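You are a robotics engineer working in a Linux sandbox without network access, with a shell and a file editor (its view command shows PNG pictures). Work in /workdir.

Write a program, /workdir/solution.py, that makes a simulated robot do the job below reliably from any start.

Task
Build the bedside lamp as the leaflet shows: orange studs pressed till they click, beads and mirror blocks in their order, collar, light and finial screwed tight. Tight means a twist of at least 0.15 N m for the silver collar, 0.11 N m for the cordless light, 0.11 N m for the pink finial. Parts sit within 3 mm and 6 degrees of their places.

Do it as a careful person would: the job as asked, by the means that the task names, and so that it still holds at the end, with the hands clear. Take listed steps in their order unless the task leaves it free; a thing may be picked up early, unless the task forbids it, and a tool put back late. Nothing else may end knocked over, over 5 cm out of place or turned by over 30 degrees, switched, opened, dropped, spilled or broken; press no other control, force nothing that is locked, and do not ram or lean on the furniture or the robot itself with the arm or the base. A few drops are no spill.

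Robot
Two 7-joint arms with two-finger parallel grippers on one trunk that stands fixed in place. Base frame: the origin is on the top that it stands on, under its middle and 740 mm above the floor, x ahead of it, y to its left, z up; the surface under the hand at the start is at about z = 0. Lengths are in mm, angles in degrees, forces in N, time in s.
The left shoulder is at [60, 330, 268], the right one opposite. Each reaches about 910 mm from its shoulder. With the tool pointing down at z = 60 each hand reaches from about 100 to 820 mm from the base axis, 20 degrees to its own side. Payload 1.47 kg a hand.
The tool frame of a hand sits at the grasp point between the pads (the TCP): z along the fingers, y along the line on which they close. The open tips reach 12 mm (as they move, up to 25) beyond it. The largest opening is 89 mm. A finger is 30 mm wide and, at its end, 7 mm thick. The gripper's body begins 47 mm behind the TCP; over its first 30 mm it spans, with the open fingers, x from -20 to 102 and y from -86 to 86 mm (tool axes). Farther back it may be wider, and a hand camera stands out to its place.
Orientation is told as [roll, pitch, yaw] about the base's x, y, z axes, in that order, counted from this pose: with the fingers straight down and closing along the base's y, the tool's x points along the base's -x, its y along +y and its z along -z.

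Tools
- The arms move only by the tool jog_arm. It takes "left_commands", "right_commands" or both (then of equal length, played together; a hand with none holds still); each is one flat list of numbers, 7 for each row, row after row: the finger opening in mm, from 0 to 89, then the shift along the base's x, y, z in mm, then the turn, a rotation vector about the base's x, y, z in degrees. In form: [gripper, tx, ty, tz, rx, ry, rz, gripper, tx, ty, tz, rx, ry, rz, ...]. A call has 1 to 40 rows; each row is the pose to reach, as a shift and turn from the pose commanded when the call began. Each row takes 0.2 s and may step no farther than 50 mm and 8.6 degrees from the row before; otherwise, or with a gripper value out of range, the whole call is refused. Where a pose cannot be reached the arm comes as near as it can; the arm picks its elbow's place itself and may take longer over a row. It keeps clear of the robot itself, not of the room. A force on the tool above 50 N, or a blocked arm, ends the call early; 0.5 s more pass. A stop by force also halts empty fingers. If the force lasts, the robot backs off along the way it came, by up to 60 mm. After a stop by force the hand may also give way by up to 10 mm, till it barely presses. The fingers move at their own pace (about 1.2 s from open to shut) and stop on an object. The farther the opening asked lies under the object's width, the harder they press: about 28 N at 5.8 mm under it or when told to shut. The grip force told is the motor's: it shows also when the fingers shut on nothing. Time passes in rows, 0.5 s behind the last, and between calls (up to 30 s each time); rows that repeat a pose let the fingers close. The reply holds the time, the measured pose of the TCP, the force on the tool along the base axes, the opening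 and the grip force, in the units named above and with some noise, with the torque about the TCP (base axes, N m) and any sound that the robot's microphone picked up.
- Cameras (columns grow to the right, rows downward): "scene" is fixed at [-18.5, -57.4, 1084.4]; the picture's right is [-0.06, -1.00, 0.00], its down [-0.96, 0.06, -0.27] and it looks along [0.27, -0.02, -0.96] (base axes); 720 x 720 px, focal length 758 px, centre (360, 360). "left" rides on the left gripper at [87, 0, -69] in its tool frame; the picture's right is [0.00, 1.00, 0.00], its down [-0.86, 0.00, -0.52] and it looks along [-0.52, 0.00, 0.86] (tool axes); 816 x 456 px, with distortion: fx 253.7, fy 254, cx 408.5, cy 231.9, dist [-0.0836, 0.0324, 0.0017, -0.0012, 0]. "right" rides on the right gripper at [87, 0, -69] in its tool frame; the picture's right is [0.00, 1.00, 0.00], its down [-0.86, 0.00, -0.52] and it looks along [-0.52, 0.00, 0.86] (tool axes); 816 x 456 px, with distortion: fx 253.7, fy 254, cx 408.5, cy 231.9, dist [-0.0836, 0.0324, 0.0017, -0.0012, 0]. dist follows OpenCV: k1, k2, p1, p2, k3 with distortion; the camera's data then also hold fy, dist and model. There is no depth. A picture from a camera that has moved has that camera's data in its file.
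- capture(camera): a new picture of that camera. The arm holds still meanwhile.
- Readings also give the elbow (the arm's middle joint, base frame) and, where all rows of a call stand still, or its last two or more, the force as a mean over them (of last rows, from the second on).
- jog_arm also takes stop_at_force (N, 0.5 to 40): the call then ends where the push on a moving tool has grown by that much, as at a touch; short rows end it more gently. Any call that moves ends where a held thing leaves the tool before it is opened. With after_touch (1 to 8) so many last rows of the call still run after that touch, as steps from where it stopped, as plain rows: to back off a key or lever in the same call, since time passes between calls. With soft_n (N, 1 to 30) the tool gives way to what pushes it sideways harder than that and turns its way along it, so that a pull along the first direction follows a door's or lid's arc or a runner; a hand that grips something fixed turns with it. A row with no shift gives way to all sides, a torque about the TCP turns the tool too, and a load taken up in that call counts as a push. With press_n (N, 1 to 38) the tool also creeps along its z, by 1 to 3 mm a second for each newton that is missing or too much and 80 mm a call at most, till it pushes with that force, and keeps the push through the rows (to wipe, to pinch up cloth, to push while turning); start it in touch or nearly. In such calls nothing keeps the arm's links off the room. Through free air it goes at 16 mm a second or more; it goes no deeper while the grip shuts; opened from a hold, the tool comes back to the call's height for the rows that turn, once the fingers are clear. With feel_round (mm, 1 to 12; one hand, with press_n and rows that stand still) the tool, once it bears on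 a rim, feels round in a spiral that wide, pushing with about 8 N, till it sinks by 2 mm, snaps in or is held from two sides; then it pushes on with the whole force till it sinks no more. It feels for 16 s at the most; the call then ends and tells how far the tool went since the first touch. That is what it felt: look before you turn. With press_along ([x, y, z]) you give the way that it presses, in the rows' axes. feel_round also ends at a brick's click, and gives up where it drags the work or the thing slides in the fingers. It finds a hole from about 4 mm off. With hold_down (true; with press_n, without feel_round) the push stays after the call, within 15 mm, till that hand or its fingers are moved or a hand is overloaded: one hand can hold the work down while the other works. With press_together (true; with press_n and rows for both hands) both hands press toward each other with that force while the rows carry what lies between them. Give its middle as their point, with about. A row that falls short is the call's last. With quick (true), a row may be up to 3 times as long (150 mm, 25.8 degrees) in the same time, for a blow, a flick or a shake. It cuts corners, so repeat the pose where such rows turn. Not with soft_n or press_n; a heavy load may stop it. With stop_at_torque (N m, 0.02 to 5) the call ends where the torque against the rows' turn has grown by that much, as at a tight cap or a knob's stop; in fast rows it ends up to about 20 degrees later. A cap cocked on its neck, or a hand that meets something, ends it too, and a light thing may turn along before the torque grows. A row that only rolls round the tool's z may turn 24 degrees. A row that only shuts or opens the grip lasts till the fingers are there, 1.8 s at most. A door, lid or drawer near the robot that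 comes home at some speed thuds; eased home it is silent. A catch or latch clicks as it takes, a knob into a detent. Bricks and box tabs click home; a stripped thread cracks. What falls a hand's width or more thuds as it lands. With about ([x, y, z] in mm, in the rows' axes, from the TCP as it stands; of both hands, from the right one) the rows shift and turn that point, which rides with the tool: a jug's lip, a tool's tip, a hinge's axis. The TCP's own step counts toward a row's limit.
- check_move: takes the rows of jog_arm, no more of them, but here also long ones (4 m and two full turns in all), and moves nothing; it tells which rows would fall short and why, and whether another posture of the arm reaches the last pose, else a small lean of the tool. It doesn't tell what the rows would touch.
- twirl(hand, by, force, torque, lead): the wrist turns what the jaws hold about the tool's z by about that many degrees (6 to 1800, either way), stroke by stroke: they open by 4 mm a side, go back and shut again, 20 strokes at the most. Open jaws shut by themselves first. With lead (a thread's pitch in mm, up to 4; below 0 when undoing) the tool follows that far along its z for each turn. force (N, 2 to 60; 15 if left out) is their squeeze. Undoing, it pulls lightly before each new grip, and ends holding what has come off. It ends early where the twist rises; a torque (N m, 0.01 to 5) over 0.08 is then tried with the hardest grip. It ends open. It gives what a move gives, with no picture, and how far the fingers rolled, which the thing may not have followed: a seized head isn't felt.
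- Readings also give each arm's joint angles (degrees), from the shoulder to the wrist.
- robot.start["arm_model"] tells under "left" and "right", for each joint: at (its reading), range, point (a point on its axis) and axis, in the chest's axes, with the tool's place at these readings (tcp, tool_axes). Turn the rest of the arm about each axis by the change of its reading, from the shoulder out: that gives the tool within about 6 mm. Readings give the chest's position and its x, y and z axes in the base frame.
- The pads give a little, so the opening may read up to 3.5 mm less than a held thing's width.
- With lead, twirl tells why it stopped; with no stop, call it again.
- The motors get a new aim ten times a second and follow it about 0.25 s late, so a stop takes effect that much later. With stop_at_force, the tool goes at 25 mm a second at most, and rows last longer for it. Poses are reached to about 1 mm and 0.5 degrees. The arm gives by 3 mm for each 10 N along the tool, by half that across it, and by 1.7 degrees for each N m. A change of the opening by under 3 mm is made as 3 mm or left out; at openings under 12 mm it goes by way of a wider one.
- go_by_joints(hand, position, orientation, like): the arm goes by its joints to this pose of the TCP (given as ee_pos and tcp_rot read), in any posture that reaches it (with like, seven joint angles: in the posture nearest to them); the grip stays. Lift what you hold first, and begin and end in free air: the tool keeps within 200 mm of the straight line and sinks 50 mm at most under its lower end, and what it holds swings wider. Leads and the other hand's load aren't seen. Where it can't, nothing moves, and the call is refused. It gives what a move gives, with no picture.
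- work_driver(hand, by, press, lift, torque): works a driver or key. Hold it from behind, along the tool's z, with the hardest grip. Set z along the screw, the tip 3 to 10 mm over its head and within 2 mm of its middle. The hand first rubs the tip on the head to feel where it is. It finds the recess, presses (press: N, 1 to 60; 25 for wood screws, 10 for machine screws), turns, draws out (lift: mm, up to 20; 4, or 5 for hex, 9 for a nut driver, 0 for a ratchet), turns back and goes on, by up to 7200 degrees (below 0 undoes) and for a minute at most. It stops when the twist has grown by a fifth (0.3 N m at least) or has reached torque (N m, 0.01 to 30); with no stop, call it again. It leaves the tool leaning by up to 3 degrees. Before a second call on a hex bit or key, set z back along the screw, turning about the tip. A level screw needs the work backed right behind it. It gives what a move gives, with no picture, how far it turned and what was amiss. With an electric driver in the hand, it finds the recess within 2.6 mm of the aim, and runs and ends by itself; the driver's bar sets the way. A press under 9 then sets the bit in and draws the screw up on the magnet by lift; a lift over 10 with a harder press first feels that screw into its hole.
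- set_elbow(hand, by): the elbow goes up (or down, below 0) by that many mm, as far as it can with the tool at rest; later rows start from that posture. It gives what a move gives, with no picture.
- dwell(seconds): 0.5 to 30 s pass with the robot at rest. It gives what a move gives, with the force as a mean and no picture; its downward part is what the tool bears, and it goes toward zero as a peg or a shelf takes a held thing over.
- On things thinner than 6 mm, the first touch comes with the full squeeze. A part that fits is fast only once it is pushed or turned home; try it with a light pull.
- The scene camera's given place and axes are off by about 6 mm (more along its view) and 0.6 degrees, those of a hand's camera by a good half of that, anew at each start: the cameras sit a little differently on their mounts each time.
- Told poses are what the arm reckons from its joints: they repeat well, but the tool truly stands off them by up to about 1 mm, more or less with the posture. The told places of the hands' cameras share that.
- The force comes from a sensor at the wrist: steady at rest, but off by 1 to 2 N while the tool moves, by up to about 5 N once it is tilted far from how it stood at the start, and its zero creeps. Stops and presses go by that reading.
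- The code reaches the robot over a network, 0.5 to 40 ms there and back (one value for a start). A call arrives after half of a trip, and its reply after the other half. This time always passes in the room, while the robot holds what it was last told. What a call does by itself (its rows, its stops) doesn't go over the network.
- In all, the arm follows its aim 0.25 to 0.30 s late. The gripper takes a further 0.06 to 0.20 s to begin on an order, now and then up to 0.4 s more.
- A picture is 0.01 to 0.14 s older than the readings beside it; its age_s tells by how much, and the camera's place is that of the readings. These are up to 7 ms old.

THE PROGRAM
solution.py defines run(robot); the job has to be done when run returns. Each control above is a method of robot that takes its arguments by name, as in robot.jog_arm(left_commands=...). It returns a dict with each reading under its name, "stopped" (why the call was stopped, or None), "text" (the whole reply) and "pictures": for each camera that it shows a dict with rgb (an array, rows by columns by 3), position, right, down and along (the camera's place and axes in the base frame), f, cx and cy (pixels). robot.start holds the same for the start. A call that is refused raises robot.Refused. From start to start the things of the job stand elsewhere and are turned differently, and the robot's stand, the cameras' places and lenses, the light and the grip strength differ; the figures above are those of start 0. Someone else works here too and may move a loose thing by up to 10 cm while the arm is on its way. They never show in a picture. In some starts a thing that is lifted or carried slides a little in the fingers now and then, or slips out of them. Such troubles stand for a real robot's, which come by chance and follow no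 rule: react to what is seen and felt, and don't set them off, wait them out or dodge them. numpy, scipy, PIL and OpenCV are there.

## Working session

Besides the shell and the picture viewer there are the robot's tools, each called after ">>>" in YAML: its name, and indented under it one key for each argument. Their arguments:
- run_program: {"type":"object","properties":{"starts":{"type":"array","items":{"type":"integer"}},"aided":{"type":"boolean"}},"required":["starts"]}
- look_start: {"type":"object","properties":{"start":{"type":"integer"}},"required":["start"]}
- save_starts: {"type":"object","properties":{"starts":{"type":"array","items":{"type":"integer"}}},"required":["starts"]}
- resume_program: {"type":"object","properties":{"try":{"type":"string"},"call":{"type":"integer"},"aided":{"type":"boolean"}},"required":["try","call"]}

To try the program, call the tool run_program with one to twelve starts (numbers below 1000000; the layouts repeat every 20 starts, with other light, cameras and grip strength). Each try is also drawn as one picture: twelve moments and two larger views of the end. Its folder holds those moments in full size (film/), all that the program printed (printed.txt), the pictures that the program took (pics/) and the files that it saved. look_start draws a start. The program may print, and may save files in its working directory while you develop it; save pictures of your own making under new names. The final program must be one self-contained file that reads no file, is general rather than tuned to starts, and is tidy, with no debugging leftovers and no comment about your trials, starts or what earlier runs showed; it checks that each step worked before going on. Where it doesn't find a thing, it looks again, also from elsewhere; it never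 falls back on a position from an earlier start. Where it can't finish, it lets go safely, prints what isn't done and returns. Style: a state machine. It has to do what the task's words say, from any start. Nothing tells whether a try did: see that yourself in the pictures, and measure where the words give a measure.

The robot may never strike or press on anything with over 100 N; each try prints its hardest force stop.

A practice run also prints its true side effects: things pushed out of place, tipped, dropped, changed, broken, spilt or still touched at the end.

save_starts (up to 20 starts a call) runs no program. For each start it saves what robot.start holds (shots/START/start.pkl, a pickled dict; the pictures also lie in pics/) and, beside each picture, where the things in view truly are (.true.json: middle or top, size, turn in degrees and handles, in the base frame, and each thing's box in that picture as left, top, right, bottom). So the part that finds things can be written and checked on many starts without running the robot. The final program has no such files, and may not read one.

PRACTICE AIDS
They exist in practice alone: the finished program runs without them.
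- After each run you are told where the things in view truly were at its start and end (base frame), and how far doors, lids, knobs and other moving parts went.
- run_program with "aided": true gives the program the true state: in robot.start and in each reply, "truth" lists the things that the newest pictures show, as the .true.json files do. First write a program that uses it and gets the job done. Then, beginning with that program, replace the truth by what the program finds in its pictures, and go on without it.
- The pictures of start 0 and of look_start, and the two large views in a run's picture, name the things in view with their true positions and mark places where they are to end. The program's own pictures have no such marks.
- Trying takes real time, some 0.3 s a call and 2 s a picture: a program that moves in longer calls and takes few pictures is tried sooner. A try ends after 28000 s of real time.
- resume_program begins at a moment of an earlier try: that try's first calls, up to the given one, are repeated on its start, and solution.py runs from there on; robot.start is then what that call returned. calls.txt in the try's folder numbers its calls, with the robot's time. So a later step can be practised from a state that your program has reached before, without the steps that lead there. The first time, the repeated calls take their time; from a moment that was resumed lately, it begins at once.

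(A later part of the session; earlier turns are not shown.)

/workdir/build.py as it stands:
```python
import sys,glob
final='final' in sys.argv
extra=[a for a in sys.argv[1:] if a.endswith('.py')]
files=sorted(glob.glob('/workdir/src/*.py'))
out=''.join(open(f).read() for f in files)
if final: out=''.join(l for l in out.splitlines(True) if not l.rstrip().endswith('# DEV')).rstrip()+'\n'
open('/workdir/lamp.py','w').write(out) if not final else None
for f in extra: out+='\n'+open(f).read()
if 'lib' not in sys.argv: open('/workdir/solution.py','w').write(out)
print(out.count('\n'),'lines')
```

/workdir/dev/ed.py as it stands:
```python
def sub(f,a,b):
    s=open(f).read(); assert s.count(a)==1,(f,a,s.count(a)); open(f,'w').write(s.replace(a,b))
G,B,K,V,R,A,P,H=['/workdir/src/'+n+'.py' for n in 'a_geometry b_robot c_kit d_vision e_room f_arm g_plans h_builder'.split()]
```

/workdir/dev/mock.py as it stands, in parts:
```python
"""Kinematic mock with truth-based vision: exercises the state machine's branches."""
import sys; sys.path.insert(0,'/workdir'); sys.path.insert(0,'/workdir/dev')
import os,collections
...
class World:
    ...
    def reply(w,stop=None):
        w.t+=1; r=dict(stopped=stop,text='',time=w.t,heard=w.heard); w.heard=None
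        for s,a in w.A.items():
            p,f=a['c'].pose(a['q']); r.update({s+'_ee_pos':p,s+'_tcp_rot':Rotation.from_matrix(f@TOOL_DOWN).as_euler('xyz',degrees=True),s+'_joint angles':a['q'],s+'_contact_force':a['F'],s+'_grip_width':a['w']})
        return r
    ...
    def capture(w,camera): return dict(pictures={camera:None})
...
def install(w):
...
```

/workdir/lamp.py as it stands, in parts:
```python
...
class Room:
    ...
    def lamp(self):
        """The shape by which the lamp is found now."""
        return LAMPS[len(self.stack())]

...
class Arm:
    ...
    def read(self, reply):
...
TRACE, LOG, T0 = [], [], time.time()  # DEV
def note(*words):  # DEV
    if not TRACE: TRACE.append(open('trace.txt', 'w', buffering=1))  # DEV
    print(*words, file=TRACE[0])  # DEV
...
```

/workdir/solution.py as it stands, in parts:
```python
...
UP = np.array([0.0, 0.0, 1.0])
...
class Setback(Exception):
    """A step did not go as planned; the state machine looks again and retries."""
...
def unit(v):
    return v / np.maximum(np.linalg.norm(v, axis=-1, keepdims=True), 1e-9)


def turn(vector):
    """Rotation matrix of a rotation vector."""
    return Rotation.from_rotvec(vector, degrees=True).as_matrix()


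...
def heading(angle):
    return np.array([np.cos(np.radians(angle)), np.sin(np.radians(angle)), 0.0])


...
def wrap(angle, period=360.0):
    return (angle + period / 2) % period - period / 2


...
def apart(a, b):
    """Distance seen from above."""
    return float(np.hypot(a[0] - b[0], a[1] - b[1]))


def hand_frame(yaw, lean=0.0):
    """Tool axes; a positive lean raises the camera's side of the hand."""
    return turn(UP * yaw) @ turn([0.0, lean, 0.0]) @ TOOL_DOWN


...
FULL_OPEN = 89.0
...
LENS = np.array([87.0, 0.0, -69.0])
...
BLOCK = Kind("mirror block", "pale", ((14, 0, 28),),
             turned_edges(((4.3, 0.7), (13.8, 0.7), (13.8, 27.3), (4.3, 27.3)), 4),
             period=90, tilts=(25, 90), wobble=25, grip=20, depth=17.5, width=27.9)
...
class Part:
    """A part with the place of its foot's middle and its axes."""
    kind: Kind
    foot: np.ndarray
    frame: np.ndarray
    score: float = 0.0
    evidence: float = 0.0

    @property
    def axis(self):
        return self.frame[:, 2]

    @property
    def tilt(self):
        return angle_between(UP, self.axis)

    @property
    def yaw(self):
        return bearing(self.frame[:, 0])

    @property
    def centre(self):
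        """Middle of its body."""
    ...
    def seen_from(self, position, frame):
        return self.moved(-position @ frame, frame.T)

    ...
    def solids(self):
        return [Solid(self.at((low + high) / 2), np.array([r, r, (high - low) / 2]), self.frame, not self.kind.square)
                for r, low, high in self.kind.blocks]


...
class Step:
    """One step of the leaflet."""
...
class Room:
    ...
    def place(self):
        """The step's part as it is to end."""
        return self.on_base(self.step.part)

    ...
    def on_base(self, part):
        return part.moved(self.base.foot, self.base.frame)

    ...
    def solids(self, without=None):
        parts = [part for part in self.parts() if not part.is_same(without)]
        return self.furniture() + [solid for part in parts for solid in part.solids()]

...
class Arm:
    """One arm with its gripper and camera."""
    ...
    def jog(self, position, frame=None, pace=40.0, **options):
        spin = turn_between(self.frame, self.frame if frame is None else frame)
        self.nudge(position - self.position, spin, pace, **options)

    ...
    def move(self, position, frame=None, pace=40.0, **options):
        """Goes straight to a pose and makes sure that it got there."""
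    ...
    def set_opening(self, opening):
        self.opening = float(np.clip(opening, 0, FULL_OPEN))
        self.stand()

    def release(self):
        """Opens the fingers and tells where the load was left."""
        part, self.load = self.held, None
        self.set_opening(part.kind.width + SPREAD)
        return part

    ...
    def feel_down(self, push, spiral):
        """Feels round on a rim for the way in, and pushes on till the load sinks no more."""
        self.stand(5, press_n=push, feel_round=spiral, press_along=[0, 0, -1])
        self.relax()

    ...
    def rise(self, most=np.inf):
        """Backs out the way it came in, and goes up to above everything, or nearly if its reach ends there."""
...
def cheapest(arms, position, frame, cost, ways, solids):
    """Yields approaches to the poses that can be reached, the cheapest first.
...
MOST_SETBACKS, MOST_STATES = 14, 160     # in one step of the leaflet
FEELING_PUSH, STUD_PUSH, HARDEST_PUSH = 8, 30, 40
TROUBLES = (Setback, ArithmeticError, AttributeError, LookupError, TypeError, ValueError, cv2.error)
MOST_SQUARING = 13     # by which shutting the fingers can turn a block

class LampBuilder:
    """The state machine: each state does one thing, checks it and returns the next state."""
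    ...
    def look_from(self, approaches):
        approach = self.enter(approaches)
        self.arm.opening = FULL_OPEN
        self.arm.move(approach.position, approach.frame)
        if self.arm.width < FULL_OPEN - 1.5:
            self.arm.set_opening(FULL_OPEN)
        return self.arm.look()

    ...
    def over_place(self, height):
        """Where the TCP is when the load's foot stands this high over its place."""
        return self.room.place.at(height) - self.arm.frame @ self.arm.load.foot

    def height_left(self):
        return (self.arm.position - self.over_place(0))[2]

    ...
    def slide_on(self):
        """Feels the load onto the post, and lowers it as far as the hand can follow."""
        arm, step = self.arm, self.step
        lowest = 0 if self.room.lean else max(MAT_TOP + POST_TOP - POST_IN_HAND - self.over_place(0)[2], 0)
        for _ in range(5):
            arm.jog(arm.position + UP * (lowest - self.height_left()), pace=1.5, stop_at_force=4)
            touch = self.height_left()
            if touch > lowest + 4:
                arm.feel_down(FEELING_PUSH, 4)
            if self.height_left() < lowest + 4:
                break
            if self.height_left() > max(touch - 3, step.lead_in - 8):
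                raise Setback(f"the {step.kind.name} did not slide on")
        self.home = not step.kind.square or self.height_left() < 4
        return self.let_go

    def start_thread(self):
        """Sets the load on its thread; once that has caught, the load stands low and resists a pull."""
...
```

```bash
cd /workdir; export OMP_NUM_THREADS=1 OPENBLAS_NUM_THREADS=1; cp -r src src_v8; cat > /tmp/e1.py <<'EOF'
import sys; sys.path.insert(0,'/workdir/dev')
from ed import *
sub(H,'''            touch = self.height_left()
            if touch > lowest + 4:
                arm.feel_down(FEELING_PUSH, 4)
            note('    left %.1f lowest %.1f' % (self.height_left(), lowest))  # DEV
            if self.height_left() < lowest + 4:
                break
            if self.height_left() > max(touch - 3, step.lead_in - 8):
                raise Setback(f"the {step.kind.name} did not slide on")
        self.home = not step.kind.square or self.height_left() < 4
''','''            touch = self.height_left()
            note('    left %.1f lowest %.1f' % (self.height_left(), lowest))  # DEV
            if touch < lowest + 4:
                break
            if self.room.lies_on_block and touch < FEELING_REACH:     # so that no feeling reaches and spins it
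                arm.move(arm.position + UP * (FEELING_REACH + 4.5 - touch))
            arm.feel_down(FEELING_PUSH, 4)
            if self.height_left() > max(touch - 3, step.lead_in - 8) or apart(arm.position, self.over_place(0)) > 7:
                raise Setback(f"the {step.kind.name} did not slide on")
        self.home = not step.kind.square or self.height_left() < 4
''')
sub(H,'''FEELING_PUSH, STUD_PUSH, HARDEST_PUSH = 8, 30, 40
''','''FEELING_PUSH, STUD_PUSH, HARDEST_PUSH = 8, 30, 40
FEELING_REACH = 80     # after which a call that feels its way down ends by itself
''')
sub(R,'''    @property
    def rail(self):''','''    @property
    def lies_on_block(self):
        """Whether the step's part is to rest on a mirror block."""
        return bool(self.built) and self.built[-1].kind is BLOCK

    @property
    def rail(self):''')
EOF
python3 /tmp/e1.py; cat > dev/beadon.py <<'EOF'
import os
START=int(os.getcwd().split('start')[-1]) if 'start' in os.getcwd() else 0
LEAFLET=LEAFLET[4:11]+LEAFLET[:4]+LEAFLET[11:]
LAMPS=[LAMPS[0]]*16
RNG=np.random.default_rng(START); TRIALS=dict(n=START); DONE=Counter(); MOST_STATES=2000; MOST_SETBACKS=25; CAP=6000
SKEW={1:RNG.choice([0,4,-7,10,-25,40]),3:RNG.choice([0,-4,7,-10,25,40]),5:RNG.choice([0,4,-7,10,-25,40])}
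_choose=LampBuilder.choose
def choose(self):
    if len(self.room.built)>=7: return self.finish
    if time.time()-T0>CAP+700: return self.give_up
    return _choose(self)
LampBuilder.choose=choose
LampBuilder.askew=lambda self,block: 0.0
for k,a in SKEW.items():
    LEAFLET[k].skew=a
Step.part=property(lambda s: Part(s.kind,s.place,turn(UP*getattr(s,'skew',0))))
def side_views(self,block):
    views=[]
    for lean,distance in ((-40,60),(-40,90),(-20,60)):
        def points():
            yaws=np.arange(0,360,20.); frame=np.array([hand_frame(y,lean) for y in yaws]); position=block.centre-frame[:,:,2]*distance
            lens=position+frame@LENS; cost=RNG.uniform(0,2,len(yaws))
            for v in views: cost+=6*np.maximum(unit(lens-block.centre)@unit(v.position-block.centre)-0.65,0)/0.35
            return cheapest([self.arm],position,frame,cost,[(FULL_OPEN,1,0),(FULL_OPEN,0,0)],self.room.solids())
        try: views.append(self.look_from(points())); note('SIDE',views[-1].number,lean,distance)
        except Setback as s: note('SIDE failed',lean,distance,s)
_check=LampBuilder.check
def check(self):
    n=len(self.room.built); state=_check(self)
    if len(self.room.built)>n and n in (2,4,6): side_views(self,self.room.on_base(self.room.built[-2]))
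    return state
LampBuilder.check=check
def block_yaw(self):
    T=self.arm.robot.capture(camera=self.arm.side).get('truth') or []; z=self.room.place.foot[2]-14
    b=[t for t in T if 'block' in t['name'] and abs(t['centre'][2]-z)<4 and apart(np.array(t['centre'],float),self.room.place.foot)<8]
    return b[0]['yaw'] if b else np.nan
_slide=LampBuilder.slide_on
def old_slide(self):
    arm,step=self.arm,self.step
    for _ in range(5):
        arm.jog(arm.position-UP*self.height_left(),pace=1.5,stop_at_force=4); touch=self.height_left()
        if touch>4: arm.feel_down(FEELING_PUSH,4)
        if self.height_left()<4: break
        if self.height_left()>max(touch-3,step.lead_in-8): raise Setback('old did not slide on')
LOGS=[]
_call=Arm.call
def call(self,control,**a):
    t=self.reply['time']; _call(self,control,**a)
    if 'feel_round' in a or 'stop_at_force' in a: LOGS.append(('F' if 'feel_round' in a else 'd',self.position[2],self.reply['time']-t))
Arm.call=call
def slide_on(self):
    arm,room,n=self.arm,self.room,len(self.room.built)
    while n in (4,6) and time.time()-T0<CAP and (n==6 or DONE[n]<8):
        DONE[n]+=1; TRIALS['n']+=1; k='AXX'[TRIALS['n']%3] if START%2 else 'AX'[TRIALS['n']%2]
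        off=heading(RNG.uniform(0,360))*RNG.choice([0.7,1.2,1.8,2.5])
        arm.move(self.over_place(self.step.lead_in+8)+off); real=(arm.position-self.over_place(0))[:2]
        y0=block_yaw(self); LOGS.clear(); bad=''
        try: (old_slide if k=='A' else _slide)(self)
        except Setback as s:
            if not arm.load: raise
            bad=str(s)
        seat=self.over_place(0)[2]; log=' '.join('%s%.1f'%(a,z-seat)+('(%.0fs)'%t if a=='F' else '') for a,z,t in LOGS)
        y1=y2=block_yaw(self)
        if not bad and self.height_left()<4:
            load=arm.load; arm.release(); y2=block_yaw(self); arm.set_opening(0); arm.load=load
            arm.load.foot[2]=room.place.seen_from(arm.position,arm.frame).foot[2]
        note('TRIAL',n,k,'BAD' if bad else 'OK','off',real,'yaw0 %.1f spin %.1f release %.1f'%(y0,wrap(y1-y0,90),wrap(y2-y1,90)),log,bad)
        arm.jog(arm.position+UP*(self.step.lead_in+8-self.height_left()),pace=10.0)
    if n in (4,6) and DONE[n] and not DONE[n,'again']:
        DONE[n,'again']=1; arm.rise(); return self.carry
    return _slide(self)
LampBuilder.slide_on=slide_on
_run=run
def run(robot):
    _run(robot); print('\n'*2000)
EOF
python3 build.py lib; python3 dev/mock.py 0 3 2>&1 | tail -5; python3 build.py dev/beadon.py; tail -5 solution.py; cat dev/mock.py | head -80
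```

```text
1938 lines
Step 12: the silver collar may not be tight yet.
Step 13: the cordless light may not be tight yet.
Step 15: the pink finial may not be tight yet.
The lamp is built.
on 15 fast 7 calls 499 92s
2014 lines
    return _slide(self)
LampBuilder.slide_on=slide_on
_run=run
def run(robot):
    _run(robot); print('\n'*2000)
"""Kinematic mock with truth-based vision: exercises the state machine's branches."""
import sys; sys.path.insert(0,'/workdir'); sys.path.insert(0,'/workdir/dev')
import os,collections
from plan0 import *
import lamp
class Refused(Exception): pass
class World:
    Refused=Refused
    def __init__(w,s,p):
        b=setup(s); w.start=pickle.load(open(f'/workdir/shots/{s}/start.pkl','rb')); w.start.setdefault('time',0); w.p=p; w.r=np.random.default_rng(s+int(os.environ.get('SEED',0)))
        w.mat,w.base,w.parts=b.room.mat,b.room.base,b.room.loose; w.on=[]; w.fast=set()
        have=collections.Counter(q.kind for q in w.parts)
        for i,k in enumerate((collections.Counter(st.kind for st in LEAFLET)-have).elements()): w.parts.append(resting(k,np.array([260+40*i,-200.,0]),10))
        w.A={a.side:dict(c=a.chain,q=a.joints.copy(),w=88.8,held=None,F=np.zeros(3),deep=0) for a in b.arms}; w.heard=None; w.t=0
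    def luck(w,f=1): return w.r.random()<w.p*f
    def things(w):
        return w.parts+w.on+[w.base]+[a['held'].moved(*a['c'].pose(a['q'])) for a in w.A.values() if a['held']]
    def true(w,part,within):
        T=[t for t in w.things() if t.kind.name==part.kind.name and np.linalg.norm(t.centre-part.centre)<within]
        return min(T,key=lambda t:np.linalg.norm(t.centre-part.centre)) if T else None
    def reply(w,stop=None):
        w.t+=1; r=dict(stopped=stop,text='',time=w.t,heard=w.heard); w.heard=None
        for s,a in w.A.items():
            p,f=a['c'].pose(a['q']); r.update({s+'_ee_pos':p,s+'_tcp_rot':Rotation.from_matrix(f@TOOL_DOWN).as_euler('xyz',degrees=True),s+'_joint angles':a['q'],s+'_contact_force':a['F'],s+'_grip_width':a['w']})
        return r
    def goto(w,a,p,f):
        p0,f0=a['c'].pose(a['q']); v=turn_between(f0,f)
        for s in np.linspace(0,1,5)[1:]: a['q']=a['c'].follow(a['q'][None],(p0+(p-p0)*s)[None],(turn(v*s)@f0)[None],5)[0][0]
    def seat(w,part):
        for st in LEAFLET:
            pl=st.part.moved(w.base.foot,w.base.frame)
            if st.kind is part.kind and apart(pl.foot,part.foot)<4 and part.foot[2]<pl.foot[2]+st.lead_in+30 and not any(pl.is_same(o) for o in w.on): return st,pl
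        return None,None
    def drop(w,a,slip=False):
        part=a['held'].moved(*a['c'].pose(a['q'])); a['held']=None; st,pl=w.seat(part)
        if st and part.foot[2]<pl.foot[2]+st.lead_in and not (part.kind is STUD and id(st) not in w.fast and w.luck(3)): w.on.append(pl); return
        if st or slip: part=resting(part.kind,np.array([w.r.uniform(230,420),w.r.uniform(-300,300),0]),10) if slip else resting(part.kind,w.base.foot+heading(w.r.uniform(0,360))*100,10)
        w.parts.append(landed(part))
    def jog_arm(w,left_commands=None,right_commands=None,stop_at_force=None,press_n=None,feel_round=None,press_along=None):
        a=w.A['left' if left_commands else 'right']; rows=np.reshape(left_commands or right_commands,(-1,7)); assert len(rows)<=40
        d=np.diff(np.vstack([np.zeros(7),rows]),axis=0); assert np.linalg.norm(d[:,1:4],axis=1).max()<=50 and np.linalg.norm(d[:,4:],axis=1).max()<=8.6
        row=rows[-1]; p,f=a['c'].pose(a['q']); stop=None; goal=p+row[1:4]-UP*(a['deep']+(80 if press_n else 0)); floor=-1e3
        if a['held']:
            part=a['held'].moved(p,f); st,pl=w.seat(part)
            if st:
                floor=max(p[2]-(part.foot[2]-pl.foot[2])+(3.5 if st.kind.twist and id(st) not in w.fast else 0),130 if st.kind is not STUD else 0)
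                if part.foot[2]>pl.foot[2]+st.lead_in-.5 and w.luck(1 if press_n else 8): floor=p[2]-(part.foot[2]-pl.foot[2])+st.lead_in
                elif press_n and st.kind is STUD and not w.luck(5): w.fast.add(id(st)); w.heard=None if w.luck(2) else 'snap'
                elif stop_at_force and row[3]>0 and id(st) in w.fast: return w.reply('force')
        elif a['w']<2:
            for st,pl in [(st,st.part.moved(w.base.foot,w.base.frame)) for st in LEAFLET[:4]]:
                if apart(pl.foot,p)<5 and any(pl.is_same(o) for o in w.on):
                    floor=pl.foot[2]+18+tip_reach(0)
                    if floor-goal[2]>7 and id(st) not in w.fast: w.fast.add(id(st)); w.heard='snap'
        a['deep']=0
        if goal[2]<floor:
            if stop_at_force or press_n: stop='force'
            else: a['deep']=floor-goal[2]
            goal[2]=floor
        a['F']=UP*a['deep']/0.3; w.goto(a,goal,turn(row[4:])@f); p,f=a['c'].pose(a['q'])
        if a['held'] and row[0]>a['held'].kind.width: w.drop(a)
        if not a['held']:
            was,a['w']=a['w'],row[0]
            for L in (w.parts,w.on):
                for t in list(L):
                    g=t.seen_from(p,f).at(t.kind.grip)
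                    if row[0]<5<was and abs(g[1])<6 and abs(g[0])<14 and -8<g[2]<30 and not a['held']: a['held']=t.seen_from(p,f); L.remove(t); a['w']=t.kind.width
        return w.reply(stop)
    def go_by_joints(w,hand,position,orientation,like):
        a=w.A[hand]
        if w.luck(.5): raise Refused('no')
        a['q']=np.array(like)
        if a['held'] and w.luck(): w.drop(a,True); a['w']=0
        if w.luck(.15) and w.parts:
            i=w.r.integers(len(w.parts)); t=w.parts[i]; c=np.clip(t.centre+heading(w.r.uniform(0,360))*70,[220,-350,0],[420,350,99])
            if all(apart(c,o.centre)>t.kind.radius+o.kind.radius*1.4+15 for o in w.parts+[w.base] if o is not t): w.parts[i]=resting(t.kind,c,10,90*(t.tilt>45),t.yaw)
        if w.luck(.03):
            d=heading(w.r.uniform(0,360))*30
            for t in w.on+[w.base]: t.foot=t.foot+d
        return w.reply()
```

```bash
cd /workdir; sed -n 80,140p dev/mock.py
```

```text
        return w.reply()
    def twirl(w,hand,by,force,torque,lead):
        a=w.A[hand]; stop=None
        if a['held']: w.drop(a); a['w']+=14
        elif not w.luck(3):
            stop='the twist at the wrist rose to the torque asked for'; w.fast.add(id(LEAFLET[len(w.on)-1]))
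        return w.reply(stop)
    def check_move(w,**k): return dict(text='no' if w.luck() else 'every row is in reach')
    def capture(w,camera): return dict(pictures={camera:None})
class FakeView:
    def __init__(v,pic,mount,fingers,opening): v.fingers=fingers; v.position=fingers.foot+fingers.frame@LENS; v.number=0; v.truth=[]
    def cover(v,p): pass
    def shows(v,p): return True
def install(w):
    def rate(part,views): part.score=0.6 if w.true(part,5) and not w.luck() else 0.05; part.evidence=part.score; return part
    def slide(part,views,span):
        t=w.true(part,span*1.4)
        if t: part.foot=part.foot+(t.centre-part.centre)*[1,1,0]
        return part
    def locate(room,kind,spot,views):
        t=w.true(Part(kind,spot-UP*kind.blocks[0][2]/2,np.eye(3)),16); p=Part(kind,t.foot.copy(),t.frame.copy()) if t else resting(kind,spot,10)
        return [rate(p,views)]
    def spots(room,kind,views,by_rim=False): return [t.centre for t in w.parts+[w.base] if t.kind.name==kind.name and room.is_vacant(t.centre,0)]
    def fitted(room,views): return room.place if rate(room.place,views).score>.3 and not w.luck(6) else None
    lamp.View=FakeView; lamp.rate=rate; lamp.slide=slide; lamp.adjust=lambda *a:None
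    Room.locate=locate; Room.spots=spots; Room.locate_fitted=fitted; Room.measure_mat=lambda room,v:setattr(room,'mat',w.mat); Room.best_views=lambda room,p,v,most=5:v
    lamp.record=lamp.audit=lamp.in_hand=lambda *a:None
if __name__=='__main__':
    os.makedirs('/tmp/mock%d'%os.getpid(),exist_ok=True); os.chdir('/tmp/mock%d'%os.getpid())
    for s in map(int,sys.argv[2:]):
        w=World(s,float(sys.argv[1])); install(w); t0=time.time(); print('=====',s,os.getcwd(),flush=True); LampBuilder(w).run()
        print('on',len(w.on),'fast',len(w.fast),'calls',w.t,'%.0fs'%(time.time()-t0),flush=True)
```

```bash
cd /workdir; export OMP_NUM_THREADS=1 OPENBLAS_NUM_THREADS=1; cat > /tmp/mh.py <<'EOF'
import sys; sys.path.insert(0,'/workdir/dev'); sys.path.insert(0,'/workdir')
import mock,os,lamp,time
os.makedirs('/tmp/mh_start3',exist_ok=True); os.chdir('/tmp/mh_start3')
w=mock.World(3,0.02); mock.install(w)
exec(open(sys.argv[1]).read().replace('CAP=6000','CAP=45'),lamp.__dict__); mock.LEAFLET=lamp.LEAFLET
lamp.T0=time.time(); lamp.LampBuilder(w).run()
EOF
timeout 400 python3 /tmp/mh.py /workdir/dev/beadon.py | tail; grep -E "TRIAL|SIDE|CRASH|SETBACK" /tmp/mh_start3/trace.txt | awk 'NR<22' | cut -c1-200;  grep -cE "TRIAL" /tmp/mh_start3/trace.txt; tail -3 /tmp/mh_start3/trace.txt
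```

```text
Step 5: the blue bead is not on the lamp.
Step 5: the blue bead is not on the lamp.
Step 5: the blue bead is not on the lamp.
Step 5: the blue bead is not on the lamp.
Step 5: the blue bead is not on the lamp.
Step 5: the blue bead is not on the lamp.
Step 5: the blue bead is not on the lamp.
Step 5: the blue bead is not on the lamp.
Step 5: the blue bead is not on the lamp.
Not done: blue bead, mirror block, black bead, orange stud, orange stud, orange stud, orange stud, silver collar, cordless light, lamp shade, pink finial.
SIDE 0 -40 60
SIDE 0 -40 90
SIDE 0 -20 60
TRIAL 4 X OK off [-0.6 -0.3] yaw0 nan spin nan release nan d-0.0 
TRIAL 4 X OK off [-0.6  0.4] yaw0 nan spin nan release nan d-0.0 
TRIAL 4 A OK off [0.6 1.7] yaw0 nan spin nan release nan d63.0 F0.0(1s) 
TRIAL 4 X OK off [0.3 0.6] yaw0 nan spin nan release nan d-0.0 
TRIAL 4 X OK off [ 0.  -1.8] yaw0 nan spin nan release nan d-0.0 
TRIAL 4 A OK off [-2.3 -1. ] yaw0 nan spin nan release nan d0.0 
TRIAL 4 X OK off [0.7 2.4] yaw0 nan spin nan release nan d0.0 
SETBACK the blue bead slipped out of the fingers
SETBACK the blue bead does not show in its place
SETBACK the blue bead is not where it was
SETBACK the blue bead does not show in its place
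SETBACK the blue bead is not where it was
SETBACK the blue bead is not where it was
SETBACK the blue bead is not on the lamp
SETBACK the blue bead is not on the lamp
SETBACK the blue bead is not on the lamp
SETBACK the blue bead is not on the lamp
SETBACK the blue bead is not on the lamp
7
      . r jog_a  [393.  17. 232.] [   0    0 -165] F [0 0 0] w 45.5    
      . r go_by  [ 483.8 -383.1  338.4] [  0   0 163] F [0 0 0] w 45.5 [ -7 -10   0 110   0  80  10]   
      . r go_by  [ 230. -630.  430.] [  0   0 130] F [0 0 0] w 45.5 [-60 -22   0 105   0  97 -10]   
```

```bash
cd /workdir; export OMP_NUM_THREADS=1 OPENBLAS_NUM_THREADS=1; python3 - <<'EOF'
s=open('dev/beadon.py').read()
s=s.replace('''load=arm.load; arm.release(); y2=block_yaw(self); arm.set_opening(0); arm.load=load
            arm.load.foot[2]=room.place.seen_from(arm.position,arm.frame).foot[2]''','''load,home=arm.load,self.over_place(0); arm.release(); y2=block_yaw(self); arm.jog(home); arm.set_opening(0); arm.load=load''')
open('dev/beadon.py','w').write(s)
EOF
timeout 400 python3 /tmp/mh.py /workdir/dev/beadon.py | tail -4; grep -E "TRIAL|SIDE|CRASH|SETBACK" /tmp/mh_start3/trace.txt | awk 'NR<32' | cut -c1-200;  grep -cE "TRIAL" /tmp/mh_start3/trace.txt; python3 build.py dev/beadon.py
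```

```text
The lamp is built.
SIDE 0 -40 60
SIDE 0 -40 90
SIDE 0 -20 60
TRIAL 4 X OK off [-0.6 -0.3] yaw0 nan spin nan release nan d-0.0 
TRIAL 4 X OK off [-0.6  0.4] yaw0 nan spin nan release nan d-0.0 
TRIAL 4 A OK off [0.6 1.7] yaw0 nan spin nan release nan d63.0 F0.0(1s) 
TRIAL 4 X OK off [0.3 0.6] yaw0 nan spin nan release nan d0.0 
TRIAL 4 X OK off [ 0.  -1.8] yaw0 nan spin nan release nan d-0.0 
TRIAL 4 A OK off [-2.3 -1. ] yaw0 nan spin nan release nan d0.0 
TRIAL 4 X OK off [0.7 2.4] yaw0 nan spin nan release nan d63.0 F4.5(1s) d0.0 
TRIAL 4 X OK off [ 1.1 -1.5] yaw0 nan spin nan release nan d-0.0 
SIDE 0 -40 60
SIDE 0 -40 90
SIDE 0 -20 60
TRIAL 6 A OK off [-0.  -0.7] yaw0 nan spin nan release nan d-0.0 
TRIAL 6 X OK off [ 1.  -2.3] yaw0 nan spin nan release nan d0.0 
TRIAL 6 X OK off [-0.1  2.5] yaw0 nan spin nan release nan d-0.0 
TRIAL 6 A OK off [-2.5  0.3] yaw0 nan spin nan release nan d22.0 F0.0(1s) 
TRIAL 6 X OK off [-0.1  1.2] yaw0 nan spin nan release nan d0.0 
TRIAL 6 X OK off [-1.1 -0.5] yaw0 nan spin nan release nan d-0.0 
TRIAL 6 A OK off [-0.9 -0.8] yaw0 nan spin nan release nan d22.0 F-0.0(1s) 
TRIAL 6 X OK off [-1.6 -0.9] yaw0 nan spin nan release nan d0.0 
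TRIAL 6 X OK off [-0.7  0.2] yaw0 nan spin nan release nan d22.0 F4.5(1s) d-0.0 
TRIAL 6 A OK off [-0.9  0.8] yaw0 nan spin nan release nan d22.0 F0.0(1s) 
TRIAL 6 X OK off [1.5 0.9] yaw0 nan spin nan release nan d0.0 
TRIAL 6 X OK off [0.6 1. ] yaw0 nan spin nan release nan d22.0 F4.5(1s) d0.0 
TRIAL 6 A OK off [-1.5  1. ] yaw0 nan spin nan release nan d-0.0 
TRIAL 6 X OK off [-0.4 -0.6] yaw0 nan spin nan release nan d22.0 F4.5(1s) d0.0 
TRIAL 6 X OK off [0.4 1.1] yaw0 nan spin nan release nan d22.0 F4.5(1s) d0.0 
TRIAL 6 A OK off [ 1.1 -0.5] yaw0 nan spin nan release nan d-0.0 
TRIAL 6 X OK off [0.4 0.6] yaw0 nan spin nan release nan d0.0 
832
2013 lines
```

```bash
cd /workdir; sed -i 's/CAP=6000/CAP=5400/' dev/beadon.py; sed -i 's/CAP=6000/CAP=5400/' /tmp/mh.py; python3 build.py dev/beadon.py; df -h /workdir | tail -1
```

```text
2013 lines
/dev/vda        252G   16G   66G  19% /
```

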